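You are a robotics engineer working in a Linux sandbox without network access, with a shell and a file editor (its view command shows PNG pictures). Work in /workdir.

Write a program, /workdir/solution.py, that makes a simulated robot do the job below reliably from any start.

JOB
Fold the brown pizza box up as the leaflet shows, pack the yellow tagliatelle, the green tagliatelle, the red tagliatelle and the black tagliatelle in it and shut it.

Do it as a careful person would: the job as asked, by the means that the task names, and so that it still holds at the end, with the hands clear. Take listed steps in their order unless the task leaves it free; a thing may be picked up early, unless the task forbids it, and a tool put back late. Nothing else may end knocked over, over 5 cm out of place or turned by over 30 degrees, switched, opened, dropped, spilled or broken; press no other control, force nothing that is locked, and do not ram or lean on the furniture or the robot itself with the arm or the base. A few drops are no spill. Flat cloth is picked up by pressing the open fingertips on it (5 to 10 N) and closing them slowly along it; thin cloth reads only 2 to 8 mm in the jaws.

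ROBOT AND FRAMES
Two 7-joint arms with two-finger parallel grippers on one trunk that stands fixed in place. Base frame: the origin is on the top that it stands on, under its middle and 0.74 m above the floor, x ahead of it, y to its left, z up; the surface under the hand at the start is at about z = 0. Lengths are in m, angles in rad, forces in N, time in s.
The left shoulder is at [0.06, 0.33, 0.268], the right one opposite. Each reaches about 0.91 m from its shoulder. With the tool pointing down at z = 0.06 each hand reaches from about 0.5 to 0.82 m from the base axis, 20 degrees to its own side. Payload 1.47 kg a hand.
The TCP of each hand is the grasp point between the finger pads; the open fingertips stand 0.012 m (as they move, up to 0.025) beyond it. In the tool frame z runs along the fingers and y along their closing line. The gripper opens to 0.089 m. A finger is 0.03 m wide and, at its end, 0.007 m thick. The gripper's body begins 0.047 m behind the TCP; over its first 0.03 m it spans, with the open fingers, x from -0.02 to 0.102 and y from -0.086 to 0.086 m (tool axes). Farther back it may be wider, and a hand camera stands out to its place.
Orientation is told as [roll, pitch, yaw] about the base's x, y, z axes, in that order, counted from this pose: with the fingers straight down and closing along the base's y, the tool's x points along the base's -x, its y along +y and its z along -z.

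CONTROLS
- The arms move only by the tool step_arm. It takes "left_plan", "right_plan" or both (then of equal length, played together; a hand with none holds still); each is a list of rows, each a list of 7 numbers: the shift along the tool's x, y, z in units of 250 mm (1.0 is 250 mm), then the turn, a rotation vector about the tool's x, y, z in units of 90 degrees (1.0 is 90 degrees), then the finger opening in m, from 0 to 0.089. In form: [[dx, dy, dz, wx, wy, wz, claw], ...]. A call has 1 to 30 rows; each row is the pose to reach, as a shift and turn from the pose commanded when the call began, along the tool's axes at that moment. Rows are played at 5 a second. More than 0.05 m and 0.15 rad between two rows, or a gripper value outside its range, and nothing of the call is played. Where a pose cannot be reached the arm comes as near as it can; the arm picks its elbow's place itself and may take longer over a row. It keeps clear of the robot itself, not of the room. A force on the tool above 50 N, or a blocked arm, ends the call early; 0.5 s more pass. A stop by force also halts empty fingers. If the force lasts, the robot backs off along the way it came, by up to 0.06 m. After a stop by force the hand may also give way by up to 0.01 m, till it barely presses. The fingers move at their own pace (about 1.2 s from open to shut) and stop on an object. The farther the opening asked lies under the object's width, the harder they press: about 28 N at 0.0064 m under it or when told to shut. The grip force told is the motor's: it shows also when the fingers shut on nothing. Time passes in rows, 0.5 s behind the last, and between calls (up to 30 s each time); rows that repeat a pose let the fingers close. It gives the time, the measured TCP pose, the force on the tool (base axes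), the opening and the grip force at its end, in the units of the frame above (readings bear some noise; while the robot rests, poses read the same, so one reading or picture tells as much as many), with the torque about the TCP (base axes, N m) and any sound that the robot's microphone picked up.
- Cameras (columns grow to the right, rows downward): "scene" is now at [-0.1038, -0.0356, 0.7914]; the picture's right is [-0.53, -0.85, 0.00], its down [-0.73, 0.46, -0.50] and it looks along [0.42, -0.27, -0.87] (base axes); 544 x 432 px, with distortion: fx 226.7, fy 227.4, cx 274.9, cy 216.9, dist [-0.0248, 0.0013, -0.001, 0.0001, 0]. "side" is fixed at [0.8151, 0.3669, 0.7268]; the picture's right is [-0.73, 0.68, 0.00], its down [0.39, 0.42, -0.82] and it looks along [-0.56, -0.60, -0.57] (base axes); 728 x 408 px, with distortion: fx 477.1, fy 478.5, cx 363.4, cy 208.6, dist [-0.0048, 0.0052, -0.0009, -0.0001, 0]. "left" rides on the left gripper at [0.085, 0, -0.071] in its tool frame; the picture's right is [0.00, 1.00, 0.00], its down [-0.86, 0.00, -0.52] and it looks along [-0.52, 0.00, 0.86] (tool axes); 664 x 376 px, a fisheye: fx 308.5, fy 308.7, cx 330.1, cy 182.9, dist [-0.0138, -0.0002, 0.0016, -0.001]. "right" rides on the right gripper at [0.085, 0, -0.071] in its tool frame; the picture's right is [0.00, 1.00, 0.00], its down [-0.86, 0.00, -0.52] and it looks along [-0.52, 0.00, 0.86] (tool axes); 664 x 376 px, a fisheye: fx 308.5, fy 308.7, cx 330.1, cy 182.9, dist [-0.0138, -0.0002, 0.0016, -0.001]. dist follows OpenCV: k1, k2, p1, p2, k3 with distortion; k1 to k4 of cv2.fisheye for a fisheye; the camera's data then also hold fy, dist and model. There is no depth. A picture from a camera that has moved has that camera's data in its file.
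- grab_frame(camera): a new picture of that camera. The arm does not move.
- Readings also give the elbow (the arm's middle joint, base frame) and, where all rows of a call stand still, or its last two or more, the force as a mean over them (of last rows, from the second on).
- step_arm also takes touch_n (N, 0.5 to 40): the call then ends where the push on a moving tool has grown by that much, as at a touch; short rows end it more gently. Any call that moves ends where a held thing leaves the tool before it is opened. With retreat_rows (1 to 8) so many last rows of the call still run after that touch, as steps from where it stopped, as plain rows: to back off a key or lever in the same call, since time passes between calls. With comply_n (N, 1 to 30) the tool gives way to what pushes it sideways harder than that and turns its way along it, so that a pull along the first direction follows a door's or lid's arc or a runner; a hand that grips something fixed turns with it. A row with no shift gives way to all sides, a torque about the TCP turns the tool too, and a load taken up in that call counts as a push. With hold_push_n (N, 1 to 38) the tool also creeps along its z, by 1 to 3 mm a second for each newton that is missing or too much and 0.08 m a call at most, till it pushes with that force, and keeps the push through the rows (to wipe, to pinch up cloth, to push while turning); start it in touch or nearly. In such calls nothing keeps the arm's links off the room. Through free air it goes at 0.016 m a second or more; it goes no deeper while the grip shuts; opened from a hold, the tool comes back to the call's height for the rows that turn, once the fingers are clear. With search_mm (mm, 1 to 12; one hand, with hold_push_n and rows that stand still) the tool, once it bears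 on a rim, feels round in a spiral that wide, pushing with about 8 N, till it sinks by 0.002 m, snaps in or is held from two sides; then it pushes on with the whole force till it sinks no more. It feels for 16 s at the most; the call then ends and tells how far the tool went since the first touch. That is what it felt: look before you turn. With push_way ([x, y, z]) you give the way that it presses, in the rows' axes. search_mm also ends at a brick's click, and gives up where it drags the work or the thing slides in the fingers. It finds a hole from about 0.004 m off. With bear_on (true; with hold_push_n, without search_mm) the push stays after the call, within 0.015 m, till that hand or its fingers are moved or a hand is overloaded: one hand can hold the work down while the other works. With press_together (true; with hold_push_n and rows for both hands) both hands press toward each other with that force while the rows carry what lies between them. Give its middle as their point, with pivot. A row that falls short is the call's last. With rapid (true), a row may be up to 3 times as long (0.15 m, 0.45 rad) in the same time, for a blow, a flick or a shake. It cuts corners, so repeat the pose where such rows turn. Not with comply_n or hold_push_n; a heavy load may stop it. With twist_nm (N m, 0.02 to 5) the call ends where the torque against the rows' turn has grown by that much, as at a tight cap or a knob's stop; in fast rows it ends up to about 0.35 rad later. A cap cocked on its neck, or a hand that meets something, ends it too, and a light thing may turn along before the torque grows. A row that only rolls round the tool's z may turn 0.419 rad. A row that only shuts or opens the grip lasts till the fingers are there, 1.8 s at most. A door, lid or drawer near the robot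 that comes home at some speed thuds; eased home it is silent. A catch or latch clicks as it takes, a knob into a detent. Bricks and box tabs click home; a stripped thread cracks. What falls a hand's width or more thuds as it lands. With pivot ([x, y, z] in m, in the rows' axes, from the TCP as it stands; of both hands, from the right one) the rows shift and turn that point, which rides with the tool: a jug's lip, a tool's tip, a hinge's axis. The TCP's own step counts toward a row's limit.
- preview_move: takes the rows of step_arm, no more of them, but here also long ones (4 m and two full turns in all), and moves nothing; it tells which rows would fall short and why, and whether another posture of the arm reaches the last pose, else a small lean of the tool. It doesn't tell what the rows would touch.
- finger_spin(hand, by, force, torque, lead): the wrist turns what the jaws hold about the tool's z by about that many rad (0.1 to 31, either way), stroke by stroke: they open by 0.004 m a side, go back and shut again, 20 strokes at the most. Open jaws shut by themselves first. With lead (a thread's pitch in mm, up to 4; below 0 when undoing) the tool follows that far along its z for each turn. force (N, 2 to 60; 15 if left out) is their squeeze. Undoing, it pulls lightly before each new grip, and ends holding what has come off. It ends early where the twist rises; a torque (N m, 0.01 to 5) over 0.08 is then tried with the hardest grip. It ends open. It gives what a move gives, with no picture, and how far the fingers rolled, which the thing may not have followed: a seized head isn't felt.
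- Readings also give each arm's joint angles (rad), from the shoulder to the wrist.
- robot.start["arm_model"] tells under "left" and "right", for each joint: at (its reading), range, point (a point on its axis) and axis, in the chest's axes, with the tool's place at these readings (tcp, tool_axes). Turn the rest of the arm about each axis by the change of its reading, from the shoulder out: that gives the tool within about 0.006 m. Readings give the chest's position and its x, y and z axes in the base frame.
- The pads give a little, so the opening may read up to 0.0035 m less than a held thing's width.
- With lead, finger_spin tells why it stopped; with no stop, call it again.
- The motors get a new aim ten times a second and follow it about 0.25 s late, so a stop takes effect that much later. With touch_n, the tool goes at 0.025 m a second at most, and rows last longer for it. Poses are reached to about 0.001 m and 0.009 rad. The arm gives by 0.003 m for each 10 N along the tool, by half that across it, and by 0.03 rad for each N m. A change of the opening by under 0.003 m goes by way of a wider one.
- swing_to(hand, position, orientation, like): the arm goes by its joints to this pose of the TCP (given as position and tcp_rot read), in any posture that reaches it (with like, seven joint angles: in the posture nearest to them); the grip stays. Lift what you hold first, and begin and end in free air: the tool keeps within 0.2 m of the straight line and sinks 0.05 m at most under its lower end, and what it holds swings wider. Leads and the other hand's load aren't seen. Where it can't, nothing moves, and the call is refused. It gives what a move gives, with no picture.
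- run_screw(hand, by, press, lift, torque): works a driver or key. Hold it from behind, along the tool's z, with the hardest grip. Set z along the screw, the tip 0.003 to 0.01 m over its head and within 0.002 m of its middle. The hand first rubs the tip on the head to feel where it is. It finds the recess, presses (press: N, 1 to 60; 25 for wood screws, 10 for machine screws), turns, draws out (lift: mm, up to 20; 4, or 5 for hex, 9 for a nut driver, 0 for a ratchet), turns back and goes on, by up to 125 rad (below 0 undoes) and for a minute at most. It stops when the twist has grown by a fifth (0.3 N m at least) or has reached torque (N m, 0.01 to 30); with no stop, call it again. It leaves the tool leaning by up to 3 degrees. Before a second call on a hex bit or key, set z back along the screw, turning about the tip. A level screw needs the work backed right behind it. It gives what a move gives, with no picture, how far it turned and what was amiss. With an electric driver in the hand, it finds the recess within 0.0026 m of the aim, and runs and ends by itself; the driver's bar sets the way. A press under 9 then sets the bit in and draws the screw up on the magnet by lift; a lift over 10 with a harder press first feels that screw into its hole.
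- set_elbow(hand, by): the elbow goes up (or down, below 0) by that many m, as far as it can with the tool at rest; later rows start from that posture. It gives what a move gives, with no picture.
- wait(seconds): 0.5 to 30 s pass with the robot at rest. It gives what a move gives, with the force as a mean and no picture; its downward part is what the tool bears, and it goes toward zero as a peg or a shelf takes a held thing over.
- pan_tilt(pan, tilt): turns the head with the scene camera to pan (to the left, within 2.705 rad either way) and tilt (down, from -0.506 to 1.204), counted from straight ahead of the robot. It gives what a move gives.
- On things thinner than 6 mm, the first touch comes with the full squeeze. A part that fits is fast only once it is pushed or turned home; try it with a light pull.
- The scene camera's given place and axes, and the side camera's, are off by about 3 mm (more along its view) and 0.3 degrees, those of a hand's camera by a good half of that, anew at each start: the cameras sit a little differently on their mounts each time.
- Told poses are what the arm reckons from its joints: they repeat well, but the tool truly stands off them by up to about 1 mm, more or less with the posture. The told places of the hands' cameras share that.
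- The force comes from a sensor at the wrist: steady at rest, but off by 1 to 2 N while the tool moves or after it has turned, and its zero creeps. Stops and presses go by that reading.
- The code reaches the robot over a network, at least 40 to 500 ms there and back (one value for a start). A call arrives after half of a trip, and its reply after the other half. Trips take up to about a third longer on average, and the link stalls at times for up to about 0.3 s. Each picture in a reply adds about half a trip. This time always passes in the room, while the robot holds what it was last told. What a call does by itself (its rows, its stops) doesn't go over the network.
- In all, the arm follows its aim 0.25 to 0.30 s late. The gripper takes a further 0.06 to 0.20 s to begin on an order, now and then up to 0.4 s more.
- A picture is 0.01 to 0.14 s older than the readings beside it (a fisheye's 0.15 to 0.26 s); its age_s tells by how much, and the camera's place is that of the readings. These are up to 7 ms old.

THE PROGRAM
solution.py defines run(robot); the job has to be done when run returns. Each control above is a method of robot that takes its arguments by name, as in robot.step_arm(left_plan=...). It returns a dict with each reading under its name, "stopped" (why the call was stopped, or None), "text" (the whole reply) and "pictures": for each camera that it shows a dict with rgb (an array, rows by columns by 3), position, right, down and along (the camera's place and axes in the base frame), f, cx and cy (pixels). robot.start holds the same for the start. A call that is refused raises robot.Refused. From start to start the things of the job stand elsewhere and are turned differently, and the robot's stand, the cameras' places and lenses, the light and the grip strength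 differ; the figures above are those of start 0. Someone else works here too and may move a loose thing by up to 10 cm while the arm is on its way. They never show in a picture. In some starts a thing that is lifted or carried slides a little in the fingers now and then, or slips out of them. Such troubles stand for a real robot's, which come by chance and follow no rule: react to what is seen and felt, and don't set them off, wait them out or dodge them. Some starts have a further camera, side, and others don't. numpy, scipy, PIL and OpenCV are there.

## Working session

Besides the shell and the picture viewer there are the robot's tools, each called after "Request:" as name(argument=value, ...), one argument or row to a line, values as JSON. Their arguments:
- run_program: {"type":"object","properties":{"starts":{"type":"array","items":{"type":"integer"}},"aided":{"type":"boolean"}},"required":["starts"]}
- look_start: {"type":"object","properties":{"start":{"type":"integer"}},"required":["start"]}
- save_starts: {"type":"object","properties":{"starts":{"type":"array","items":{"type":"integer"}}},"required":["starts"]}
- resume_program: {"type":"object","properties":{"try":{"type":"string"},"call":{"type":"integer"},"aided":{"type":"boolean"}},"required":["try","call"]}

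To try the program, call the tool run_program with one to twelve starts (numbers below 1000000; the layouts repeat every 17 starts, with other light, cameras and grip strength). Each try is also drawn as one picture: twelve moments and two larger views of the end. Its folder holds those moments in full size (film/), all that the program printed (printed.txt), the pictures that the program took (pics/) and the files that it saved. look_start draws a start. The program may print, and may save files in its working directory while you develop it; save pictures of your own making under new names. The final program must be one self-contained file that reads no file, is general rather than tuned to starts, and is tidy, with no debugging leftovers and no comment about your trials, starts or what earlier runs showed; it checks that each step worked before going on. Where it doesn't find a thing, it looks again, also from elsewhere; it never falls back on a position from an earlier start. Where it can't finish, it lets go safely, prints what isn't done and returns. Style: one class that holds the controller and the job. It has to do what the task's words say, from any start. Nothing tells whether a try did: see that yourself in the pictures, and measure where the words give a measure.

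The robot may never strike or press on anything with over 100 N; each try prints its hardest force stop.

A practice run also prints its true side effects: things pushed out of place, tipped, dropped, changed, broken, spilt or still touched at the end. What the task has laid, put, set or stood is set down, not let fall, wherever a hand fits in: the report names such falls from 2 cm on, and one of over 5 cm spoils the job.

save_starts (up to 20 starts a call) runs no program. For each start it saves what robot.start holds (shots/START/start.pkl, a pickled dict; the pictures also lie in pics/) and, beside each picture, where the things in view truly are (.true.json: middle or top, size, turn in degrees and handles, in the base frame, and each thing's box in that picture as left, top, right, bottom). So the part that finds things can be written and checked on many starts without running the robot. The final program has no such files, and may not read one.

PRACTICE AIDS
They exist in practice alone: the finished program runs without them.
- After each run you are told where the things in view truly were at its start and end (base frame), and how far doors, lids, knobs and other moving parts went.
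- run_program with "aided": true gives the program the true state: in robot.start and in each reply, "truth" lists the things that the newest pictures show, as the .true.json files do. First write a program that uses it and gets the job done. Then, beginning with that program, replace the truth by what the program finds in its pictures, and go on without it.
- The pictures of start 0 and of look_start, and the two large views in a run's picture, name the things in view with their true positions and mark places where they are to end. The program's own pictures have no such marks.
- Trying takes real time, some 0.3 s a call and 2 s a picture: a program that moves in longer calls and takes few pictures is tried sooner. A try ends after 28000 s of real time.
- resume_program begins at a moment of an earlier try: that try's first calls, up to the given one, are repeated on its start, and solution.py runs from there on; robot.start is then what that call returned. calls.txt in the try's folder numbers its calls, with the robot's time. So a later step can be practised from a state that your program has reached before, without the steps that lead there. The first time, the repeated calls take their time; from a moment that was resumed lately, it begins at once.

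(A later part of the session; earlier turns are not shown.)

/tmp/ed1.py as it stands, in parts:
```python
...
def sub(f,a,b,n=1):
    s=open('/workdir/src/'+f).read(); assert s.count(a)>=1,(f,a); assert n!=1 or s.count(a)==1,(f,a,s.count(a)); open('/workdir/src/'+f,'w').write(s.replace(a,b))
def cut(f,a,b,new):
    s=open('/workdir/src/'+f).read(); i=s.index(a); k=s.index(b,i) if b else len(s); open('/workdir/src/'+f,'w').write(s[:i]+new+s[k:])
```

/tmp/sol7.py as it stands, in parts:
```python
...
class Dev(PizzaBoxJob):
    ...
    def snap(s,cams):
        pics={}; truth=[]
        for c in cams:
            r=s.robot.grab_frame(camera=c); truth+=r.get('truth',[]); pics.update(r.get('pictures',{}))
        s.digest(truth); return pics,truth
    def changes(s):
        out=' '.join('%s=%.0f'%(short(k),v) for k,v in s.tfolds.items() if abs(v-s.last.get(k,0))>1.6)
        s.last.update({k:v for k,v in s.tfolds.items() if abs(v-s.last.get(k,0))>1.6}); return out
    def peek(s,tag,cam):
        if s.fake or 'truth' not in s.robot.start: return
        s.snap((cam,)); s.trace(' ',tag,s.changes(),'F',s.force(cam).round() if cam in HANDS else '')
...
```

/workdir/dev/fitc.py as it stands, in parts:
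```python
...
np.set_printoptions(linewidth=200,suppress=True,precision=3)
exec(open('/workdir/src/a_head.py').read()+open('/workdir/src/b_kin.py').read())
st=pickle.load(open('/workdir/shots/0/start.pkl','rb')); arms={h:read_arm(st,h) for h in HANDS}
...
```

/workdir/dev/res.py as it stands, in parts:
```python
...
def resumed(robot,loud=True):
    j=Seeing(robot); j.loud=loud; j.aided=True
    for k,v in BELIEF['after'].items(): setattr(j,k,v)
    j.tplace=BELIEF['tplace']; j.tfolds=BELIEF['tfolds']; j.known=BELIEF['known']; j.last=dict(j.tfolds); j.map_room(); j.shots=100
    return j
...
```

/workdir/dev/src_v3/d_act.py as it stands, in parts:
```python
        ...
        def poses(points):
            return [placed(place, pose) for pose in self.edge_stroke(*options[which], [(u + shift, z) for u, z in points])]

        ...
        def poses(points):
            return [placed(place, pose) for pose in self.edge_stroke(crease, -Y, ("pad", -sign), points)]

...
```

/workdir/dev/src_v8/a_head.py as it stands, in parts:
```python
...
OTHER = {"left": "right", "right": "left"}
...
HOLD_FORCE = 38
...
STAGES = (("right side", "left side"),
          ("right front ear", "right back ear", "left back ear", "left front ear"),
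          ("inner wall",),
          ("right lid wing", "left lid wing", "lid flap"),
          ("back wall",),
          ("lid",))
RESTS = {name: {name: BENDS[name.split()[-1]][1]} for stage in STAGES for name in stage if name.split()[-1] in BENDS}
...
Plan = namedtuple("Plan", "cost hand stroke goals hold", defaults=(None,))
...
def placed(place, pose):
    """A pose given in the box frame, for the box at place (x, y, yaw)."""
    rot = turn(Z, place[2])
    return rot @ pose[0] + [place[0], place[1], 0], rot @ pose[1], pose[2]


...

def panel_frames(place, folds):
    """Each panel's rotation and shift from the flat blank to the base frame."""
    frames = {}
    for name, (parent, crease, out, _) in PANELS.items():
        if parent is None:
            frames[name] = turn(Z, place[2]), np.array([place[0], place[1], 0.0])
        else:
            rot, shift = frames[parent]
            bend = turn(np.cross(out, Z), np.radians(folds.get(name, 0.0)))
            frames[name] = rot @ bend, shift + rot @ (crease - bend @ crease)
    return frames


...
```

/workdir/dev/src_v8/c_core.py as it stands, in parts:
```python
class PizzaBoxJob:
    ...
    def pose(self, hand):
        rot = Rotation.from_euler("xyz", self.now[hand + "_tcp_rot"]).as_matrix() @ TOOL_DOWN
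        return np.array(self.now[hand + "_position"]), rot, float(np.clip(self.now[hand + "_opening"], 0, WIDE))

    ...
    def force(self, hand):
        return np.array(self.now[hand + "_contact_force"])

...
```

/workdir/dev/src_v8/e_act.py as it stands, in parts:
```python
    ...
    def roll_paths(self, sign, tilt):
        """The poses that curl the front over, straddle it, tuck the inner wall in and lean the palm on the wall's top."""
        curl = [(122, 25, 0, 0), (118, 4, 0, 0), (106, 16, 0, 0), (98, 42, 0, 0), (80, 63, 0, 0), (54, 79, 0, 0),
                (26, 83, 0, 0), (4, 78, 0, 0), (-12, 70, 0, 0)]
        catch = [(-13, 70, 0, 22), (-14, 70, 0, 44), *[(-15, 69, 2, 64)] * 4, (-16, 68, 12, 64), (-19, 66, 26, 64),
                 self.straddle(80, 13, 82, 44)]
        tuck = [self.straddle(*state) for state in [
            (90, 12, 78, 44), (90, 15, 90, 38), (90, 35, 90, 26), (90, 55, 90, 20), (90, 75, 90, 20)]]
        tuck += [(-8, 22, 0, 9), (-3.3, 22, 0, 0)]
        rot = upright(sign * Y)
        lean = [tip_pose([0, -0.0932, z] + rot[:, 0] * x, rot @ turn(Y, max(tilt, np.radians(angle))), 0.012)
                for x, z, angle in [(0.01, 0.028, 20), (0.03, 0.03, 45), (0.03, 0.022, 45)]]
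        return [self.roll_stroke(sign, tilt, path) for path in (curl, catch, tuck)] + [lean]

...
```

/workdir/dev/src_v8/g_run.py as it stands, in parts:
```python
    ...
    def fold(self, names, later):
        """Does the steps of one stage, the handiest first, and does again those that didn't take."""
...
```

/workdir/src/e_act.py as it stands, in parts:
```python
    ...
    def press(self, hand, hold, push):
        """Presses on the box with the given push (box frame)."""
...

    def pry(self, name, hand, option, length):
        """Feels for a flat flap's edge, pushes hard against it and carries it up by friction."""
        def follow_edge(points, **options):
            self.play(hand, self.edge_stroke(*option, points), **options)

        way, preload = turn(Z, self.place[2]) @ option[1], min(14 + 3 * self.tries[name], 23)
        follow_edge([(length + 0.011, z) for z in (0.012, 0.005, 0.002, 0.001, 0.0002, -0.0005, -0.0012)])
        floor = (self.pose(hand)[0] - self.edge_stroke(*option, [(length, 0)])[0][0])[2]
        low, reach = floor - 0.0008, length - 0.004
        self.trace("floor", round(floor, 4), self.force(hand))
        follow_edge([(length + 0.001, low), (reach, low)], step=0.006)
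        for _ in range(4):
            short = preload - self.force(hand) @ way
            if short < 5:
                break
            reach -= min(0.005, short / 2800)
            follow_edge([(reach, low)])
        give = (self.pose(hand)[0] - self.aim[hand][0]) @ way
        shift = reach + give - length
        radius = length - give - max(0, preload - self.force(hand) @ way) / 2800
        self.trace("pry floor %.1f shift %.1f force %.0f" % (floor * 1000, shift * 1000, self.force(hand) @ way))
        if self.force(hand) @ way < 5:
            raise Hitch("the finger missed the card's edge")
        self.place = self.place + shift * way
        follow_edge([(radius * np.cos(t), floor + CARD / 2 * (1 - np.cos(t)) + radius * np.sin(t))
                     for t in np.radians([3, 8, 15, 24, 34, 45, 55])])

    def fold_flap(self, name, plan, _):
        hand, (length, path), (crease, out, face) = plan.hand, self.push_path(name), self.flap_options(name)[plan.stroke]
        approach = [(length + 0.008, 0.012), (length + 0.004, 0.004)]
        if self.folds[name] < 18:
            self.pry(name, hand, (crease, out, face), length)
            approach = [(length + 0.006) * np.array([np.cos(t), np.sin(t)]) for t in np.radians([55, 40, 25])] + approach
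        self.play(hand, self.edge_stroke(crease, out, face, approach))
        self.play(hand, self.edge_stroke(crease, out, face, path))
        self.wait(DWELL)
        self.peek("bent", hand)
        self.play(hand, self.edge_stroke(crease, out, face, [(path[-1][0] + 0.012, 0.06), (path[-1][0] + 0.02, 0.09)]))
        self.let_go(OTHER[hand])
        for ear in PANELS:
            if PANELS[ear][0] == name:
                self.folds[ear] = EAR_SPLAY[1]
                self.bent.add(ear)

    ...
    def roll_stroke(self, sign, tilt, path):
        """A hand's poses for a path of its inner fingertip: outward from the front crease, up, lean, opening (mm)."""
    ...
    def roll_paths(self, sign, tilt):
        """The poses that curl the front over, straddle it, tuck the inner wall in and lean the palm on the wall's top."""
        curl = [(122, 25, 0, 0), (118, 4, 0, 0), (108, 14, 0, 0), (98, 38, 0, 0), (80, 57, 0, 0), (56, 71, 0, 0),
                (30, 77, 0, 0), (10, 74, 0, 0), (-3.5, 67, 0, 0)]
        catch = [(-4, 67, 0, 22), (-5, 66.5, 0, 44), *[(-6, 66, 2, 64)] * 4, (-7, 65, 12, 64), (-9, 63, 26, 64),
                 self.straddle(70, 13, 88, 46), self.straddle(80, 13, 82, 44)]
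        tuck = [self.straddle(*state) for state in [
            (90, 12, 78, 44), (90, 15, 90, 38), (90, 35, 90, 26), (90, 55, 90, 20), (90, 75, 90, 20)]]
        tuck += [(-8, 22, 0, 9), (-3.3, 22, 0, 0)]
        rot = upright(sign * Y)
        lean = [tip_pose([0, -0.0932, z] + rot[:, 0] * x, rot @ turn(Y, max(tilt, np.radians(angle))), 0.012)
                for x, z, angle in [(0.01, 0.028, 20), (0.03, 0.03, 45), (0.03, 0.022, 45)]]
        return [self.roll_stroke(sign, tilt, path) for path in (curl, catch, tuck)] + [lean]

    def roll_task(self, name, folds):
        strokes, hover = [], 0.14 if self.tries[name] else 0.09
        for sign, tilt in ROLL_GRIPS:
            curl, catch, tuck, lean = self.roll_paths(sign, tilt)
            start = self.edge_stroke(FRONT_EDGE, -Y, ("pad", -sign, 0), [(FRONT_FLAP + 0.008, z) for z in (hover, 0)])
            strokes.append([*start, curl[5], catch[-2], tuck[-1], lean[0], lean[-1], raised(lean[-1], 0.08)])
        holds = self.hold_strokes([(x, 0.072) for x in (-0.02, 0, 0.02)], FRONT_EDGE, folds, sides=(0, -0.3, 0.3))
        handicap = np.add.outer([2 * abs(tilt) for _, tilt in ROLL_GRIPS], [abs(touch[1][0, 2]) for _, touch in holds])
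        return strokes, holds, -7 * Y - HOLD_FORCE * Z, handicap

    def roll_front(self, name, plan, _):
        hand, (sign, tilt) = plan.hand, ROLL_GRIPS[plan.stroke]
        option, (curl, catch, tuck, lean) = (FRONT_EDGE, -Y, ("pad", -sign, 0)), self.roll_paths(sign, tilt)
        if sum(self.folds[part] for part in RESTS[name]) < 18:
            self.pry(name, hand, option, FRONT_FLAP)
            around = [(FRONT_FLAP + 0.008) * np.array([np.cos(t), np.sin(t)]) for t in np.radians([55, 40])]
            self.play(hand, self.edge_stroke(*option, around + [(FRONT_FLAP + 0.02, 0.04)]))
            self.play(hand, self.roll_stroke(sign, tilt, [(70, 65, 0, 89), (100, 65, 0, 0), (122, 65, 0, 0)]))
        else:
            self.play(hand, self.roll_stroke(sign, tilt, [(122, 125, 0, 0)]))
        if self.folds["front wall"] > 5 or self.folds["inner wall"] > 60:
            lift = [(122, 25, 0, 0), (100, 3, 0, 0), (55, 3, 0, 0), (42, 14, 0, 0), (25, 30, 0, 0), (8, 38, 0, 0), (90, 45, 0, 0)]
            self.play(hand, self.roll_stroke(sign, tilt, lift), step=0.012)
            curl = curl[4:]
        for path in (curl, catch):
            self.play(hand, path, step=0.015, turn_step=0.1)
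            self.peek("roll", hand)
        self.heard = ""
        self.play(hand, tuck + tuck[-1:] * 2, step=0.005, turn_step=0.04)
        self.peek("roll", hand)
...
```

```bash
cd /workdir; for r in 061_start86 061_start96; do echo $r; grep -n -A14 "STEP inner" runs/$r/trace.txt | cut -c1-150 | head -40; done; grep -h "pinch" runs/061_*/trace.txt /dev/null | wc -l; grep pinch runs/061_*/trace.txt | cut -c1-80
```

```text
061_start86
129:300 STEP inner wall 2.2 right 0 [0.    0.079 0.028]
130-300  look 23 before inner wall    
131-307 press left [-3.7  9.3 32.7] [ 3.12  -8.759 -9.176]
132-309 floor -0.0 [0.  0.4 1.7]
133-311 pry floor -0.0 shift 0.6 force 14
134-321   roll FW=56 WT=63 IW=38 RS=85 RFE=84 F [ 0. -2.  2.]
135-324   roll FW=76 WT=20 IW=11 RS=83 RFE=87 LS=82 LFE=87 F [ 1. -4.  2.]
136-330   roll FW=69 WT=46 IW=32 F [-0. -8. 16.]
137-330 ! HITCH a finger caught on the front wall
138-331 ! STOP left stopped in ): the held thing left the tool; the commanded pose is now the [] F [-0. -0.  2.] at [ 0.271 -0.282  0.03 ] from [ 1. -
139-341 lookout [ 0.37  -0.496  0.   ] right 0 0.4
140-348 lookout [ 0.219 -0.169  0.   ] left 0 0.68
141-348 !  look 24 inspect FW=40 WT=36 IW=13 RFE=82 LFE=82 moved [-16.2  33.7  -0.1]  BAD WT 3/36 IW 66/13
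142-348 here None inf
143-348 candidate [ 0.29  -0.32  24.833] [0.506] 0.8337229681555847 None
061_start96
112:279 STEP inner wall 3.02 right 1 [0.007 0.079 0.031]
113-279  look 21 before inner wall    
114-284 press left [-1.5  6.5 34.2] [ 0.004 -0.506 -8.673]
115-286 floor -0.0001 [-0.7 -0.5  4.8]
116-288 pry floor -0.1 shift -0.5 force 16
117-298   roll FW=65 WT=14 IW=82 RS=83 RFE=85 LS=85 LFE=86 F [-1. -1.  3.]
118-302   roll FW=77 WT=-4 IW=32 RFE=87 F [ 1. -4.  0.]
119-307   roll WT=4 IW=66 F [-4. -5. 22.]
120-307 ! HITCH a finger caught on the front wall
121-316 lookout [ 0.215 -0.077  0.   ] right 0 0.32
122-320 lookout [0.297 0.274 0.   ] left 1 0.94
123-320 !  look 22 inspect FW=42 WT=0 IW=47 RFE=81 LFE=83 moved [ 5.4 35.7  1.4]  BAD IW 66/47
124-320 here None inf
125-320 candidate [  0.24    0.19  298.116] [0.482] 0.8055707629005416 4.727900119624993
126-320 candidate [  0.28    0.21  288.115] [0.483] 0.9911824776887533 None
12
runs/061_start100/trace.txt:304 pinch 0.0096 [-0.5 -0.8  0.2]
runs/061_start101/trace.txt:417 pinch 0.0157 [ 1.2 -3.4  1.4]
runs/061_start101/trace.txt:434 pinch 0.0101 [ 4.3 -3.1 -0.7]
runs/061_start85/trace.txt:407 pinch 0.01 [ 2.6 -1.7  1.5]
runs/061_start87/trace.txt:318 pinch 0.0101 [3.  0.8 3. ]
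runs/061_start90/trace.txt:570 pinch 0.0171 [ 0.7 -2.7  1. ]
runs/061_start90/trace.txt:594 pinch 0.0099 [ 0.8 -1.7 -0.2]
runs/061_start91/trace.txt:324 pinch 0.01 [ 1.2 -0.4  0.2]
runs/061_start93/trace.txt:465 pinch 0.0096 [2.3 0.5 0.5]
runs/061_start97/trace.txt:440 pinch 0.0104 [ 1.1 -2.3 -0.8]
runs/061_start98/trace.txt:323 pinch 0.0112 [ 2.1 -0.6  2.6]
runs/061_start99/trace.txt:548 pinch 0.0096 [-0.4  0.1 -0.4]
```

```bash
cd /workdir; cat > /tmp/s.py <<'E'
import numpy as np
def straddle(front, top, inner, low,s=35):
        ways = [np.array([np.cos(t), np.sin(t)]) for t in np.radians(np.cumsum([front, top, inner]))]
        normals = [np.array([way[1], -way[0]]) for way in ways]
        outer = [0, 1.5] + low * ways[0] + 1.5 * normals[0]
        tip = [0, 1.5] + 53.6 * ways[0] + 6.6 * ways[1] + s * ways[2] + 1.5 * normals[2]
        lean = max(np.arctan2(tip[1] - outer[1], outer[0] - tip[0]), 0)
        gap = (outer - tip) @ normals[0] / (normals[0] @ [np.cos(lean), -np.sin(lean)])
        return np.round((*tip, np.degrees(lean), gap),1)
for st in [(70,14,86,46),(80,13,82,44),(90, 12, 78, 44), (90, 15, 90, 38), (90, 35, 90, 26), (90, 55, 90, 20), (90, 75, 90, 20)]: print(st,straddle(*st))
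E
python /tmp/s.py; cat /tmp/ed1.py | head -20
```

```text
(70, 14, 86, 46) [-15.2  66.   34.   39. ]
(80, 13, 82, 44) [-25.8  65.4  30.9  40.6]
(90, 12, 78, 44) [-36.4  63.1  24.9  41.7]
(90, 15, 90, 38) [-35.9  53.9  21.   40.1]
(90, 35, 90, 26) [-33.3  41.7  22.1  37.6]
(90, 55, 90, 20) [-26.7  31.1  18.7  29.8]
(90, 75, 90, 20) [-16.9  23.4   5.9  18.5]
import re
def sub(f,a,b,n=1):
    s=open('/workdir/src/'+f).read(); assert s.count(a)>=1,(f,a); assert n!=1 or s.count(a)==1,(f,a,s.count(a)); open('/workdir/src/'+f,'w').write(s.replace(a,b))
def cut(f,a,b,new):
    s=open('/workdir/src/'+f).read(); i=s.index(a); k=s.index(b,i) if b else len(s); open('/workdir/src/'+f,'w').write(s[:i]+new+s[k:])
```

```bash
cd /workdir; cat > /tmp/e.py <<'E'
exec(open('/tmp/ed1.py').read())
cut('e_act.py','        curl = [(122, 25, 0, 0), (118, 4, 0, 0), (108','        tuck = [self.straddle(*state)','''        curl = [(122, 25, 0, 0), (118, 4, 0, 0), (106, 16, 0, 0), (98, 42, 0, 0), (80, 63, 0, 0), (54, 79, 0, 0),
                (26, 83, 0, 0), (4, 78, 0, 0), (-11, 70, 0, 0)]
        catch = [(-11, 70, 0, 22), (-11, 70, 0, 44), *[(-12, 69, 2, 64)] * 4, (-12, 68.5, 12, 64), (-12, 68, 26, 64)]
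        close = [catch[-1], (-12.5, 68, 28, 56), (-14, 67.5, 30, 48), (-17, 66.5, 31, 40.6)]
''')
sub('e_act.py','''        tuck = [self.straddle(*state) for state in [
            (90, 12, 78, 44),''','''        tuck = [self.straddle(*state) for state in [
            (80, 13, 82, 44), (90, 12, 78, 44),''')
sub('e_act.py','''        return [self.roll_stroke(sign, tilt, path) for path in (curl, catch, tuck)] + [lean]''',
'''        curl, catch, close, tuck = (self.roll_stroke(sign, tilt, path) for path in (curl, catch, close, tuck))
        return curl, catch + gripping_first(close), tuck, lean''')
sub('e_act.py','curl[5], catch[-2], tuck[-1]','curl[5], catch[7], tuck[-1]')
sub('a_head.py','''def panel_frames(place''','''def gripping_first(poses):
    """The poses that follow the first one, such that the fingers reach each opening before the hand moves on."""
    return [pose for last, new in zip(poses, poses[1:]) for pose in ((*last[:2], new[2]), new)]


def panel_frames(place''')
E
python /tmp/e.py
cat > dev/x11.py <<'E'
def here_step(j,name,hand,stroke):
    task=j.task(name,j.folds); o=OTHER[hand]; p,R,_=j.pose(o)
    k=min(range(len(task.holds)),key=lambda k:np.linalg.norm(placed(j.place,task.holds[k][0])[0]-p)+np.abs(placed(j.place,task.holds[k][0])[1]-R).sum())
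    j.press(o,task.holds[k],task.push); j.touched=set(RESTS[name]); j.bent|=j.touched; j.tries[name]+=1
    return Plan(0,hand,stroke,None,k),task
def run(robot):
    j=resumed(robot,False); name='inner wall'; plan,task=here_step(j,name,'right',STROKE)
    j.peek=lambda tag,cam:(j.snap((cam,)),print(tag,j.changes(),j.force(cam).round(),j.now[cam+'_opening']))
    play=j.play
    def slow(hand,poses,**o):
        if o.get('turn_step')==0.1 and o['step']==0.015:
            for a,b in ((0,6),(6,8),(8,9),(9,10),(10,12),(12,14)):
                if poses[a:b]: play(hand,poses[a:b],**o); j.peek(str(b),hand)
        else: play(hand,poses,**o)
    j.play=slow; j.roll_front(name,plan,task)
E
(echo STROKE=1; cat dev/x11.py) > /tmp/x.py; python dev/res.py 061_start96 21 /tmp/x.py
```

```text
before inner wall 279.0 [ 0.25143222  0.07861058 -0.23154301] [ 0.25        0.081      -0.23085201]
```

Request:
resume_program(
  try="061_start96",
  call=211,
  aided=true,
)

```text
start 96: the program ran to its end; ended at 332 s after 50 calls; force stops 0; side effects: none; picture: runs/064_start96/film.png
truly, at the start (base frame, m): brown pizza box middle [0.186, -0.144, 0.002], turned -5.0 degrees; yellow tagliatelle middle [0.438, -0.37, 0.014], turned 73.0 degrees; brown pizza box inside top [0.187, -0.142, 0.003], turned -5.0 degrees; green tagliatelle middle [0.507, -0.524, 0.014], turned 41.0 degrees; red tagliatelle middle [0.183, -0.459, 0.026], turned -167.0 degrees; black tagliatelle middle [0.217, -0.54, 0.026], turned -127.0 degrees; leaflet middle [0.467, -0.085, 0.133], turned -88.0 degrees; brown pizza box right back ear middle [0.315, -0.033, 0.002], turned to 0.0 degrees (shut 90.0, open 0.0); brown pizza box right side middle [0.304, -0.155, 0.002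], turned to 0.0 degrees (shut 90.0, open 0.0); brown pizza box right lid wing middle [0.317, 0.09, 0.002], turned to 0.0 degrees (shut 90.0, open 0.0); brown pizza box back wall middle [0.198, -0.021, 0.002], turned to -0.0 degrees (shut 90.0, open 0.0); pasta board middle [0.154, -0.519, 0.006], turned -67.0 degrees; brown pizza box lid middle [0.209, 0.097, 0.002], turned to 0.0 degrees (shut 90.0, open 0.0); brown pizza box right front ear middle [0.292, -0.277, 0.002], turned to -0.0 degrees (shut 90.0, open 0.0); brown pizza box lid flap middle [0.219, 0.21, 0.002], turned to 0.0 degrees (shut 90.0, open 0.0)
truly, at the end (base frame, m): brown pizza box middle [0.246, 0.081, 0.002], turned -16.0 degrees; yellow tagliatelle middle [0.438, -0.37, 0.014], turned 73.0 degrees; brown pizza box inside top [0.247, 0.083, 0.003], turned -16.0 degrees; green tagliatelle middle [0.507, -0.524, 0.014], turned 41.0 degrees; red tagliatelle middle [0.183, -0.459, 0.026], turned -167.0 degrees; black tagliatelle middle [0.217, -0.54, 0.026], turned -127.0 degrees; brown pizza box wall top middle [0.22, -0.009, 0.055], turned to 79.1 degrees (shut 90.0, open 0.0); brown pizza box inner wall middle [0.221, -0.005, 0.03], turned to 100.0 degrees (shut 90.0, open 0.0); brown pizza box front wall middle [0.219, -0.012, 0.028], turned to 89.6 degrees (shut 90.0, open 0.0); brown pizza box right back ear middle [0.335, 0.157, 0.029], turned to 81.6 degrees (shut 90.0, open 0.0); brown pizza box left front ear middle [0.16, 0.009, 0.029], turned to 89.6 degrees (shut 90.0, open 0.0); brown pizza box right front ear middle [0.28, -0.026, 0.029], turned to 89.6 degrees (shut 90.0, open 0.0); brown pizza box left back ear middle [0.213, 0.191, 0.029], turned to 83.5 degrees (shut 90.0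, open 0.0); brown pizza box back wall middle [0.281, 0.199, 0.002], turned to 0.0 degrees (shut 90.0, open 0.0); brown pizza box right side middle [0.335, 0.055, 0.028], turned to 88.8 degrees (shut 90.0, open 0.0); brown pizza box left side middle [0.158, 0.107, 0.028], turned to 88.8 degrees (shut 90.0, open 0.0)
truly, parts that move: brown pizza box right back ear turns from 90 (shut) to 0 (open) degrees: 0 at the start, 0 to 81.7 on the way, 81.6 at the end; brown pizza box right side turns from 90 (shut) to 0 (open) degrees: 0 at the start, 0 to 88.8 on the way, 88.8 at the end; brown pizza box right lid wing turns from 90 (shut) to 0 (open) degrees: 0 at the start, 0 to 0 on the way, 0 at the end; brown pizza box back wall turns from 90 (shut) to 0 (open) degrees: -0 at the start, -0 to 0.4 on the way, 0 at the end; brown pizza box lid turns from 90 (shut) to 0 (open) degrees: 0 at the start, 0 to 0 on the way, 0 at the end; brown pizza box right front ear turns from 90 (shut) to 0 (open) degrees: -0 at the start, -0 to 90 on the way, 89.6 at the end; brown pizza box lid flap turns from 90 (shut) to 0 (open) degrees: 0 at the start, 0 to 0 on the way, 0 at the end; brown pizza box inner wall turns from 90 (shut) to 0 (open) degrees: 0 at the start, 0 to 123.9 on the way, 100 at the end
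6 FW=32 WT=14 IW=46 [-2. -2.  1.] 0.0
8 FW=53 IW=75 RS=84 RFE=83 LS=86 LFE=84 [-2. -2.  2.] 0.0
9 FW=62 IW=84 [-2. -1.  2.] 0.0
roll  [-2. -1.  2.] 0.0
6 FW=59 WT=10 IW=91 [-0. -1.  2.] 0.0636
8 FW=58 RS=82 [ 1. -2.  2.] 0.064
9 FW=54 IW=98 [ 1. -1.  2.] 0.0561
10  [ 0. -2.  1.] 0.0561
12 FW=57 WT=8 IW=96 LS=84 [ 0. -2.  1.] 0.0483
14 FW=62 IW=94 [ 1. -2.  3.] 0.0412
roll  [ 1. -2.  3.] 0.0412
roll FW=91 WT=54 IW=124 RS=87 RFE=90 LS=87 LFE=90 [1. 0. 8.] 0.0101
click WT=80 IW=100 [-0. -4. 34.] 0.0115
```

```bash
cd /workdir; cat > /tmp/e.py <<'E'
exec(open('/tmp/ed1.py').read())
cut('e_act.py','        catch = [(-11, 70, 0, 22)','        tuck = [self.straddle(*state)','''        catch = [(-11, 70, 0, 22), (-10.5, 70, 0, 44), *[(-10, 69.5, 2, 64)] * 3, (-10, 68.5, 14, 64), (-10, 68, 33, 64)]
''')
sub('e_act.py','''        curl, catch, close, tuck = (self.roll_stroke(sign, tilt, path) for path in (curl, catch, close, tuck))
        return curl, catch + gripping_first(close), tuck, lean''','''        curl, catch, tuck = (self.roll_stroke(sign, tilt, path) for path in (curl, catch, tuck))
        return curl, [*catch, (*catch[-1][:2], tuck[0][2])], tuck, lean''')
sub('e_act.py','curl[5], catch[7], tuck[-1]','curl[5], catch[-1], tuck[-1]')
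cut('a_head.py','def gripping_first','def panel_frames(place','')
E
python /tmp/e.py
sed -i 's/for a,b in ((0,6),(6,8),(8,9),(9,10),(10,12),(12,14)):/for a,b in ((0,5),(5,7),(7,8),(8,9)):/' dev/x11.py
python - <<'E'
s=open('/workdir/dev/x11.py').read()
s=s.replace("        else: play","        elif o.get('step')==0.005:\n            for a,b in ((0,1),(1,2),(2,99)): play(hand,poses[a:b],**o); j.peek('t'+str(b),hand)\n        else: play")
open('/workdir/dev/x11.py','w').write(s)
E
(echo STROKE=0; cat dev/x11.py) > /tmp/x.py; python dev/res.py 061_start86 23 /tmp/x.py
```

```text
before inner wall 300.4 [ 0.29998063 -0.34244709  0.43475839] [ 0.299      -0.342       0.43307484]
```

Request:
resume_program(
  try="061_start86",
  call=220,
  aided=true,
)

```text
start 86: the program ran to its end; ended at 360 s after 52 calls; force stops 0; side effects: none; picture: runs/065_start86/film.png
truly, at the start (base frame, m): brown pizza box middle [0.142, -0.149, 0.002], turned 6.0 degrees; yellow tagliatelle middle [0.469, -0.36, 0.014], turned 102.0 degrees; brown pizza box inside top [0.142, -0.147, 0.003], turned 6.0 degrees; green tagliatelle middle [0.559, -0.579, 0.014], turned 37.0 degrees; red tagliatelle middle [0.181, -0.47, 0.026], turned 176.0 degrees; black tagliatelle middle [0.19, -0.557, 0.026], turned -144.0 degrees; leaflet middle [0.447, -0.06, 0.133], turned -80.0 degrees; brown pizza box right side middle [0.26, -0.137, 0.002], turned to 0.0 degrees (shut 90.0, open 0.0); brown pizza box right back ear middle [0.247, -0.015, 0.002], turned to 0.0 degrees (shut 90.0, open 0.0); brown pizza box right front ear middle [0.272, -0.259, 0.002], turned to -0.0 degrees (shut 90.0, open 0.0); brown pizza box right lid wing middle [0.225, 0.105, 0.002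], turned to 0.0 degrees (shut 90.0, open 0.0); pasta board middle [0.136, -0.519, 0.006], turned -84.0 degrees; brown pizza box back wall middle [0.13, -0.027, 0.002], turned to -0.0 degrees (shut 90.0, open 0.0); brown pizza box front wall middle [0.154, -0.272, 0.002], turned to -0.0 degrees (shut 90.0, open 0.0)
truly, at the end (base frame, m): brown pizza box middle [0.294, -0.356, 0.002], turned 21.0 degrees; yellow tagliatelle middle [0.469, -0.36, 0.014], turned 102.0 degrees; brown pizza box inside top [0.294, -0.355, 0.003], turned 21.0 degrees; green tagliatelle middle [0.559, -0.579, 0.014], turned 37.0 degrees; red tagliatelle middle [0.178, -0.479, 0.026], turned 174.0 degrees; black tagliatelle middle [0.185, -0.566, 0.026], turned -146.0 degrees; brown pizza box wall top middle [0.327, -0.444, 0.055], turned to 80.4 degrees (shut 90.0, open 0.0); brown pizza box inner wall middle [0.326, -0.44, 0.03], turned to 98.7 degrees (shut 90.0, open 0.0); brown pizza box front wall middle [0.328, -0.447, 0.028], turned to 89.5 degrees (shut 90.0, open 0.0); brown pizza box right back ear middle [0.319, -0.242, 0.029], turned to 79.6 degrees (shut 90.0, open 0.0); brown pizza box right front ear middle [0.386, -0.422, 0.029], turned to 89.6 degrees (shut 90.0, open 0.0); brown pizza box left back ear middle [0.201, -0.287, 0.029], turned to 80.4 degrees (shut 90.0, open 0.0); brown pizza box left front ear middle [0.268, -0.466, 0.029], turned to 89.6 degrees (shut 90.0, open 0.0); brown pizza box back wall middle [0.251, -0.241, 0.002], turned to 0.0 degrees (shut 90.0, open 0.0); brown pizza box right side middle [0.38, -0.324, 0.028], turned to 88.8 degrees (shut 90.0, open 0.0); brown pizza box left side middle [0.208, -0.389, 0.028], turned to 88.8 degrees (shut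 90.0, open 0.0)
truly, parts that move: brown pizza box right side turns from 90 (shut) to 0 (open) degrees: 0 at the start, 0 to 148.2 on the way, 88.8 at the end; brown pizza box right back ear turns from 90 (shut) to 0 (open) degrees: 0 at the start, -27.9 to 156.9 on the way, 79.6 at the end; brown pizza box right front ear turns from 90 (shut) to 0 (open) degrees: -0 at the start, -27.8 to 163.1 on the way, 89.6 at the end; brown pizza box right lid wing turns from 90 (shut) to 0 (open) degrees: 0 at the start, 0 to 0 on the way, 0 at the end; brown pizza box back wall turns from 90 (shut) to 0 (open) degrees: -0 at the start, -0.2 to 0.4 on the way, 0 at the end; brown pizza box front wall turns from 90 (shut) to 0 (open) degrees: -0 at the start, -0.1 to 90.6 on the way, 89.5 at the end; brown pizza box inner wall turns from 90 (shut) to 0 (open) degrees: -0 at the start, -0 to 123.2 on the way, 98.7 at the end; brown pizza box wall top turns from 90 (shut) to 0 (open) degrees: -0 at the start, -0 to 81.7 on the way, 80.4 at the end
5 FW=18 WT=17 IW=34 LFE=84 [ 0. -4.  1.] 0.0
7 FW=40 WT=24 IW=56 [ 2. -2.  2.] 0.0
8 FW=49 IW=69 [ 1. -1.  2.] 0.0
9 FW=57 IW=78 RS=85 RFE=85 [ 2. -1.  2.] 0.0
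roll  [ 2. -1.  2.] 0.0
5 FW=54 WT=22 IW=83 [ 0. -1.  2.] 0.0636
7 FW=52 IW=86 [ 0. -2.  2.] 0.0636
8 FW=49 WT=19 IW=95 RFE=83 [ 1. -2.  2.] 0.0415
roll  [ 1. -2.  2.] 0.0415
t1 FW=77 WT=16 IW=78 RS=83 RFE=87 LFE=87 [ 1. -2.  2.] 0.0415
t2 FW=88 IW=75 RFE=89 LFE=89 [-0. -2.  2.] 0.0422
t99 FW=91 WT=54 IW=123 RS=87 LS=87 [0. 0. 5.] 0.0116
roll  [0. 0. 5.] 0.0116
click WT=81 IW=99 [-5. -1. 40.] 0.0119
```

```bash
cd /workdir; cat > /tmp/e.py <<'E'
exec(open('/tmp/ed1.py').read())
cut('e_act.py','        catch = [(-11, 70, 0, 22)','        tuck = [self.straddle(*state)','''        catch = [(-8, 70, 0, 20), (-7, 70, 0, 40), *[(-6, 69.5, 2, 56)] * 3, (-5, 68.5, 14, 56), (-4, 68, 35, 56)]
''')
sub('e_act.py','(4, 78, 0, 0), (-11, 70, 0, 0)]','(4, 78, 0, 0), (-9, 71, 0, 0)]')
E
python /tmp/e.py
cat > /tmp/x.py <<'E'
def run(robot):
    j=resumed(robot,True)
    try: j.fold(("inner wall",),STAGES[3])
    except Hitch as h: print('FAIL',h)
    print(open('trace.txt').read()[-2500:])
E
python dev/res.py 061_start96 22 /tmp/x.py; awk '$0~/ 3(1[5-9]|2[0-2])\./' runs/061_start96/calls.txt | cut -c1-90 | head -20
```

```text
inspect 319.8 [ 0.25695617  0.1148756  -0.20779922] [ 0.255       0.116      -0.21289013]
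233 316.0 s step_arm
234 316.1 s grab_frame
235 317.9 s swing_to
236 319.8 s step_arm
237 319.9 s grab_frame
238 320.0 s grab_frame
239 320.1 s grab_frame
240 320.3 s grab_frame
```

Request:
resume_program(
  try="061_start96",
  call=236,
  aided=true,
)

```text
start 96: the program ran to its end; ended at 589 s after 184 calls; force stops 2, the hardest at 54 N; side effects: none; picture: runs/066_start96/film.png
truly, at the start (base frame, m): brown pizza box middle [0.186, -0.144, 0.002], turned -5.0 degrees; yellow tagliatelle middle [0.438, -0.37, 0.014], turned 73.0 degrees; brown pizza box inside top [0.187, -0.142, 0.003], turned -5.0 degrees; green tagliatelle middle [0.507, -0.524, 0.014], turned 41.0 degrees; red tagliatelle middle [0.183, -0.459, 0.026], turned -167.0 degrees; black tagliatelle middle [0.217, -0.54, 0.026], turned -127.0 degrees; leaflet middle [0.467, -0.085, 0.133], turned -88.0 degrees; brown pizza box right back ear middle [0.315, -0.033, 0.002], turned to 0.0 degrees (shut 90.0, open 0.0); brown pizza box right side middle [0.304, -0.155, 0.002], turned to 0.0 degrees (shut 90.0, open 0.0); brown pizza box right lid wing middle [0.317, 0.09, 0.002], turned to 0.0 degrees (shut 90.0, open 0.0); brown pizza box back wall middle [0.198, -0.021, 0.002], turned to -0.0 degrees (shut 90.0, open 0.0); pasta board middle [0.154, -0.519, 0.006], turned -67.0 degrees; brown pizza box lid middle [0.209, 0.097, 0.002], turned to 0.0 degrees (shut 90.0, open 0.0); brown pizza box right front ear middle [0.292, -0.277, 0.002], turned to -0.0 degrees (shut 90.0, open 0.0); brown pizza box lid flap middle [0.219, 0.21, 0.002], turned to 0.0 degrees (shut 90.0, open 0.0)
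truly, at the end (base frame, m): brown pizza box middle [0.302, 0.229, 0.002], turned 153.0 degrees; yellow tagliatelle middle [0.438, -0.37, 0.014], turned 73.0 degrees; brown pizza box inside top [0.301, 0.227, 0.003], turned 153.0 degrees; green tagliatelle middle [0.507, -0.524, 0.014], turned 41.0 degrees; red tagliatelle middle [0.183, -0.459, 0.026], turned -167.0 degrees; black tagliatelle middle [0.217, -0.54, 0.026], turned -127.0 degrees; brown pizza box wall top middle [0.345, 0.312, 0.055], turned to 80.2 degrees (shut 90.0, open 0.0); brown pizza box inner wall middle [0.343, 0.308, 0.03], turned to 98.9 degrees (shut 90.0, open 0.0); brown pizza box front wall middle [0.347, 0.315, 0.028], turned to 89.5 degrees (shut 90.0, open 0.0); brown pizza box left back ear middle [0.314, 0.114, 0.029], turned to 83.1 degrees (shut 90.0, open 0.0); brown pizza box left front ear middle [0.401, 0.283, 0.029], turned to 89.6 degrees (shut 90.0, open 0.0); brown pizza box right front ear middle [0.289, 0.34, 0.029], turned to 89.6 degrees (shut 90.0, open 0.0); brown pizza box right back ear middle [0.201, 0.171, 0.029], turned to 81.1 degrees (shut 90.0, open 0.0); brown pizza box back wall middle [0.246, 0.119, 0.002], turned to 0.0 degrees (shut 90.0, open 0.0); brown pizza box left side middle [0.384, 0.186, 0.028], turned to 88.8 degrees (shut 90.0, open 0.0); brown pizza box right side middle [0.22, 0.271, 0.028], turned to 88.8 degrees (shut 90.0, open 0.0)
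truly, parts that move: brown pizza box right back ear turns from 90 (shut) to 0 (open) degrees: 0 at the start, 0 to 81.7 on the way, 81.1 at the end; brown pizza box right side turns from 90 (shut) to 0 (open) degrees: 0 at the start, 0 to 88.8 on the way, 88.8 at the end; brown pizza box right lid wing turns from 90 (shut) to 0 (open) degrees: 0 at the start, 0 to 0.3 on the way, 0.3 at the end; brown pizza box back wall turns from 90 (shut) to 0 (open) degrees: -0 at the start, -0.3 to 0.7 on the way, 0 at the end; brown pizza box lid turns from 90 (shut) to 0 (open) degrees: 0 at the start, -0.5 to 0 on the way, -0.4 at the end; brown pizza box right front ear turns from 90 (shut) to 0 (open) degrees: -0 at the start, -0 to 90 on the way, 89.6 at the end; brown pizza box lid flap turns from 90 (shut) to 0 (open) degrees: 0 at the start, 0 to 0.1 on the way, 0.1 at the end; brown pizza box inner wall turns from 90 (shut) to 0 (open) degrees: 0 at the start, 0 to 122.7 on the way, 98.9 at the end
.606] [0.496] 2.1761183037993588 None
518 candidate [  0.27    0.24  138.582] [0.509] 1.6839205886160364 None
518 candidate [  0.23    0.1   158.583] [1.282] 1.128812233133595 None
518 candidate [  0.33    0.24  458.605] [0.614] 2.203634013324073 None
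518 candidate [  0.29    0.3   478.607] [0.56] 1.8910601573291637 None
518 candidate [  0.31    0.22  148.583] [1.205] 1.2509928073120296 3.857889218842331
518 candidate [  0.23    0.06  178.585] [1.566] 1.011966609391225 None
518 candidate [  0.19    0.08  138.582] [1.144] 2.3408380244157154 5.680024701473037
525 slide 0.52 left 1 [  0.31    0.22  148.583] 1
533 here inner wall 3.77
533 candidate [  0.33    0.28  488.746] [0.919] 0.9330072501504021 None
533 candidate [  0.25    0.12  168.722] [1.37] 0.7458047674791315 None
533 candidate [  0.27    0.2   148.721] [0.787] 1.4168196675027185 None
533 candidate [  0.35    0.26  498.746] [1.144] 0.9971739125150231 5.0908602026622845
533 candidate [  0.23    0.06  178.723] [1.568] 0.928231321383551 None
533 candidate [  0.27    0.26  488.746] [0.509] 1.8727224643029814 None
533 candidate [  0.31    0.24  458.744] [0.517] 2.2498773696226153 None
533 candidate [  0.39    0.28  488.746] [1.481] 0.847236371747405 None
533 candidate [  0.25    0.12  158.721] [1.278] 1.001492801677616 None
533 candidate [  0.25    0.2   468.744] [0.494] 2.2561038823518778 None
533 candidate [  0.31    0.22  148.721] [1.249] 1.136311118365019 None
533 candidate [  0.29    0.3   478.745] [0.565] 1.9594322765942325 None
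533 candidate [  0.23    0.04  178.723] [1.509] 1.090900887344537 None
533 candidate [  0.25    0.14  168.722] [1.446] 0.740093013508367 None
533 candidate [  0.27    0.24  498.746] [0.512] 1.7993242358873087 4.000699757656596
533 candidate [  0.33    0.24  458.744] [0.623] 2.2306086060890493 None
533 candidate [  0.19    0.08  498.746] [1.143] 2.3622075171046606 5.465639255808018
533 candidate [  0.41    0.28  488.746] [1.775] 1.0737031004475877 None
533 candidate [  0.23    0.06  158.721] [1.196] 1.6911005800092336 None
533 candidate [  0.27    0.24  458.744] [0.498] 2.3200027126789884 7.5064548412597745
544 STEP inner wall 3.77 left 4 [0.    0.079 0.03 ]
549 press right [-4.7 -8.3 36.7] [ 1.486  2.643 -9.52 ]
560   roll FW=67 WT=16 IW=79 RS=82 RFE=85 LS=86 F [-1.  0.  1.]
564   roll FW=53 WT=18 IW=93 RFE=81 F [ 0. -0.  2.]
571   roll FW=90 WT=46 IW=122 RS=87 RFE=90 LFE=90 F [4. 3. 6.]
578 pinch 0.0092 [ 0.9  0.  -0.4]
583   click WT=81 IW=99 RS=89 LS=89 F [-6.  2. 40.]
```

```bash
cd /workdir; grep -v candidate runs/066_start96/trace.txt | cut -c1-170 | head -50; grep -c candidate runs/066_start96/trace.txt;  grep candidate runs/066_start96/trace.txt | grep -c None; head -30 runs/066_start96/printed.txt | cut -c1-200
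```

```text
320 here inner wall 4.62
330 slide 1.4 right 1 [  0.28    0.21  148.105] 13
348 here inner wall 3.4
359 STEP inner wall 3.4 left 4 [-0.02   0.072  0.027]
365 press right [ -5.2 -10.4  36.9] [ 2.005  2.849 -9.199]
382 lookout [0.365 0.347 0.   ] left 0 0.71
386 lookout [0.176 0.041 0.   ] right 0 0.62
386 here None inf
393 slide 0.48 right 1 [  0.27    0.24  138.283] 1
401 here inner wall 3.7
413 STEP inner wall 3.7 left 4 [0.02  0.072 0.027]
420 press right [-4.4 -7.9 35.2] [ 1.869  4.932 -8.598]
430   roll FW=79 WT=6 IW=75 RS=80 RFE=87 LS=84 LFE=88 F [0. 1. 3.]
434   roll FW=68 WT=9 IW=91 RFE=84 LFE=86 F [ 0. -0.  4.]
453 lookout [0.378 0.363 0.   ] left 0 0.79
462 lookout [0.14  0.093 0.   ] right 0 1.05
462 here inner wall 3.11
473 STEP inner wall 3.11 left 4 [0.    0.072 0.027]
473  look 108 before inner wall    
480 press right [-4.6 -8.  36.1] [ 1.908  5.694 -8.299]
490   roll FW=72 WT=7 IW=81 RS=80 RFE=86 LS=82 LFE=86 F [0. 0. 2.]
494   roll FW=60 WT=9 IW=96 RFE=82 LFE=84 F [ 1. -1.  2.]
501   roll FW=89 WT=30 IW=112 RS=84 RFE=90 LS=84 LFE=90 F [-13. -11.  24.]
513 lookout [0.379 0.368 0.   ] left 11 1.05
518 lookout [0.142 0.097 0.   ] right 0 0.53
518 here inner wall 4.26
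525 slide 0.52 left 1 [  0.31    0.22  148.583] 1
533 here inner wall 3.77
544 STEP inner wall 3.77 left 4 [0.    0.079 0.03 ]
549 press right [-4.7 -8.3 36.7] [ 1.486  2.643 -9.52 ]
560   roll FW=67 WT=16 IW=79 RS=82 RFE=85 LS=86 F [-1.  0.  1.]
564   roll FW=53 WT=18 IW=93 RFE=81 F [ 0. -0.  2.]
571   roll FW=90 WT=46 IW=122 RS=87 RFE=90 LFE=90 F [4. 3. 6.]
578 pinch 0.0092 [ 0.9  0.  -0.4]
583   click WT=81 IW=99 RS=89 LS=89 F [-6.  2. 40.]
128
100
330  look 100 before slide    BAD FW 25/42 IW 66/47
348  look 101 moved LS=88 LFE=84   BAD FW 30/41 IW 66/47
359  look 102 before inner wall    BAD IW 56/47
372 STOP left stopped in d): the force on the tool passed its limit at 50 N (the readin [] F [0. 1. 0.] at [0.339 0.308 0.043] from [-57. -90. -87.] to [-17. -27. -80.] in row 25 (rig
372 HITCH the left arm was stopped
386  look 103 inspect FW=44 LS=82 LFE=83   BAD IW 56/47 RS 88/80
393  look 104 before slide    BAD IW 56/47 RS 88/80
401  look 105 moved LS=88 LFE=84   BAD IW 56/47 RS 88/80
413  look 106 before inner wall    BAD IW 56/47 RS 88/80
438 STOP left stopped in ): the held thing left the tool; the commanded pose is now the [] F [-0.  1.  3.] at [0.329 0.306 0.052] from [-23. -29.   1.] to [-24. -28. -23.] in row 14 (lef
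440 STOP left stopped in ): the force on the tool passed its limit at 54 N (the reading [] F [-1.  0.  4.] at [0.329 0.307 0.044] from [-2. -1. -7.] to [ -0.   1. -23.] in row 10 (lef
440 HITCH the left arm was stopped
462  look 107 inspect FW=49 WT=4 IW=59 RS=83 RFE=81 LFE=83   
501 HITCH a finger caught on the front wall
516 SWING right None [-0.157 -0.014  0.164  0.005 -0.018 -0.013  0.014] [ 0.1  0.2 -0.6]
518  look 109 inspect FW=49 WT=12 IW=64 RFE=83 LFE=83   BAD WT 40/12
525  look 110 before slide    BAD WT 40/12
533  look 111 moved LS=88 LFE=85   BAD WT 40/12
544  look 112 before inner wall    BAD WT 40/12
589  look 113 after  moved [-9.4  6.5  4.5]  
8.606] [0.496] 2.1761183037993588 None
518 candidate [  0.27    0.24  138.582] [0.509] 1.6839205886160364 None
518 candidate [  0.23    0.1   158.583] [1.282] 1.128812233133595 None
518 candidate [  0.33    0.24  458.605] [0.614] 2.203634013324073 None
518 candidate [  0.29    0.3   478.607] [0.56] 1.8910601573291637 None
518 candidate [  0.31    0.22  148.583] [1.205] 1.2509928073120296 3.857889218842331
518 candidate [  0.23    0.06  178.585] [1.566] 1.011966609391225 None
518 candidate [  0.19    0.08  138.582] [1.144] 2.3408380244157154 5.680024701473037
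525 slide 0.52 left 1 [  0.31    0.22  148.583] 1
533 here inner wall 3.77
```

```bash
cd /workdir; cat > /tmp/e.py <<'E'
exec(open('/tmp/ed1.py').read())
sub('e_act.py','''        return strokes, holds, -7 * Y - HOLD_FORCE * Z, handicap
''','''        return strokes, holds, -7 * Y - (HOLD_FORCE if self.lies_flat(name) else 24) * Z, handicap
''')
sub('e_act.py','''        if sum(self.folds[part] for part in RESTS[name]) < 18:''','''        if self.lies_flat(name):''')
sub('e_act.py','''        if self.folds[name] < 18:
            self.pry''','''        if self.lies_flat(name):
            self.pry''')
sub('e_act.py','''    def pry(self, name''','''    def lies_flat(self, name):
        return sum(self.folds[part] for part in RESTS[name]) < 18

    def pry(self, name''')
sub('e_act.py','(25, 30, 0, 0), (8, 38, 0, 0)','(25, 30, 0, 0), (11, 38, 0, 0)')
E
python /tmp/e.py; cat /tmp/lay.py | head -40; python /tmp/lay.py 3 4; cat dev/dry.sh; cat dev/fake.py
```

```text
import sys
exec(open('/workdir/dev/ld.py').read())
import json
def draw(n,ax=None):
    tr={}
    for f in glob.glob('/workdir/shots/%d/pics/*.true.json'%n):
        for t in json.load(open(f))['things']: tr[t['name']]=t
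    im=np.full((420,620,3),255,np.uint8); S=400
    def px(p): return np.round(np.c_[310-S*np.atleast_2d(p)[:,1],320-S*np.atleast_2d(p)[:,0]]).astype(np.int32)
    y=tr['leaflet']['yaw']
    tb=np.array([0.168,-0.037,np.radians(45.6),0.345,0.6] if y>-60 else [0.29,0.17 if tr['leaflet']['centre'][1]>0.1 else -0.13,0,0.35,0.6])
    def rect(c,yaw,h): return np.array([[sx*h[0],sy*h[1],0] for sx,sy in((1,1),(1,-1),(-1,-1),(-1,1))])@turn(Z,yaw).T+[c[0],c[1],0]
    cv2.polylines(im,[px(rect(tb,tb[2],tb[3:]))],True,(0,150,0),1)
    for k,t in tr.items():
        if k in('leaflet','pasta board','crumb tray') or 'tagliatelle' in k: cv2.polylines(im,[px(rect(t['centre'],np.radians(t['yaw']),np.array(t['size'])/2))],True,(0,0,0),1)
    b=tr['brown pizza box']
    for o in outlines((*b['centre'][:2],np.radians(b['yaw'])),{}).values(): cv2.polylines(im,[px(o)],True,(30,90,200),1)
    for c,r in(((0,0),0.055),((0.06,0.33),0.07),((0.06,-0.33),0.07)): cv2.circle(im,tuple(px(np.array(c))[0].tolist()),int(r*S),(200,0,0),1)
    cv2.putText(im,str(n),(5,20),0,0.7,(0,0,255),2); return im
ims=[draw(int(a)) for a in sys.argv[1:]]
while len(ims)%3: ims.append(ims[0]*0)
cv2.imwrite('/workdir/pics/m.png',np.vstack([np.hstack(ims[i:i+3]) for i in range(0,len(ims),3)]))
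#!/bin/bash
# dry runs of the given layouts, summarised
mkdir -p /tmp/dry; cd /tmp/dry
echo "$@" | tr ' ' '\n' | OMP_NUM_THREADS=1 xargs -P 2 -I{} sh -c 'python /workdir/dev/fake.py {} v > {}.txt 2>&1'
for n in "$@"; do echo "$n: drags $(grep -c ' drag ' $n.txt) slides $(grep -c ' slide ' $n.txt) noroute $(grep -c 'NO ROUTE' $n.txt) hitch $(grep -c HITCH $n.txt) | $(grep STEP $n.txt | sed -E 's/.*STEP [a-z ]+ ([0-9.]+) .*/\1/' | tr '\n' ' ')| $(tail -2 $n.txt | tr '\n' ' ' | sed 's/The box is folded, packed and shut./OK/' | cut -c1-150)"; done
import os,sys,pickle,json,glob,time
import numpy as np
class Fake:
    class Refused(Exception): pass
    def __init__(s,n,ns):
        s.ns=ns; s.start=pickle.load(open('/workdir/shots/%d/start.pkl'%n,'rb')); tr={}
        for f in glob.glob('/workdir/shots/%d/pics/*.true.json'%n):
            for t in json.load(open(f))['things']: tr[t['name']]=t
        s.start['truth']=list(tr.values()); s.state=dict(s.start); s.state['truth']=[]; s.arms={h:ns['read_arm'](s.start,h) for h in('left','right')}
    def set(s,h,q):
        p,R=s.ns['forward'](s.arms[h],q)[:2]; s.state[h+'_joint angles']=list(q); s.state[h+'_position']=list(p)
        s.state[h+'_tcp_rot']=list(s.ns['Rotation'].from_matrix(R@s.ns['TOOL_DOWN']).as_euler('xyz'))
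    def swing_to(s,hand,position,orientation,like):
        s.state['clock']+=0.9+np.abs(np.array(like)-s.state[hand+'_joint angles']).max()/0.88; s.set(hand,np.array(like)); return dict(s.state)
    def step_arm(s,left_plan=None,right_plan=None,**kw):
        Rot=s.ns['Rotation']
        for h,rows in(('left',left_plan),('right',right_plan)):
            if rows is None: continue
            q=np.array(s.state[h+'_joint angles']); p,R=s.ns['forward'](s.arms[h],q)[:2]
            for r in rows: q=s.ns['follow'](s.arms[h],q,p+R@np.array(r[:3])*0.25,R@Rot.from_rotvec(np.array(r[3:6])*np.pi/2).as_matrix())
            g=rows[-1][6]; s.set(h,q); s.state[h+'_opening']=0.054 if g==0.049 else max(g,0.001); s.state[h+'_grasp_force']=10*(g==0.049); s.state['text']='click'; s.state['clock']+=0.6+0.2*len(rows); s.state[h+'_contact_force']=[0,0,25]
        return dict(s.state)
    def wait(s,seconds):
        s.state["clock"]+=seconds; return dict(s.state)
    def grab_frame(s,camera): return {'truth':[]}
if __name__=='__main__':
    ns={}; exec(compile(open(os.environ.get('SOL','/workdir/solution.py')).read(),'solution','exec'),ns); ns['Dev'].verbose=len(sys.argv)>2; ns['Aided'].press=lambda s,h,hold,push:s.play(h,hold[1:]); ns['Aided'].pry=lambda s,n,h,o,l:(s.play(h,s.edge_stroke(*o,[(l,0.01),(l/2,l)])),0)[1]; ns['run'](Fake(int(sys.argv[1]),ns))
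```

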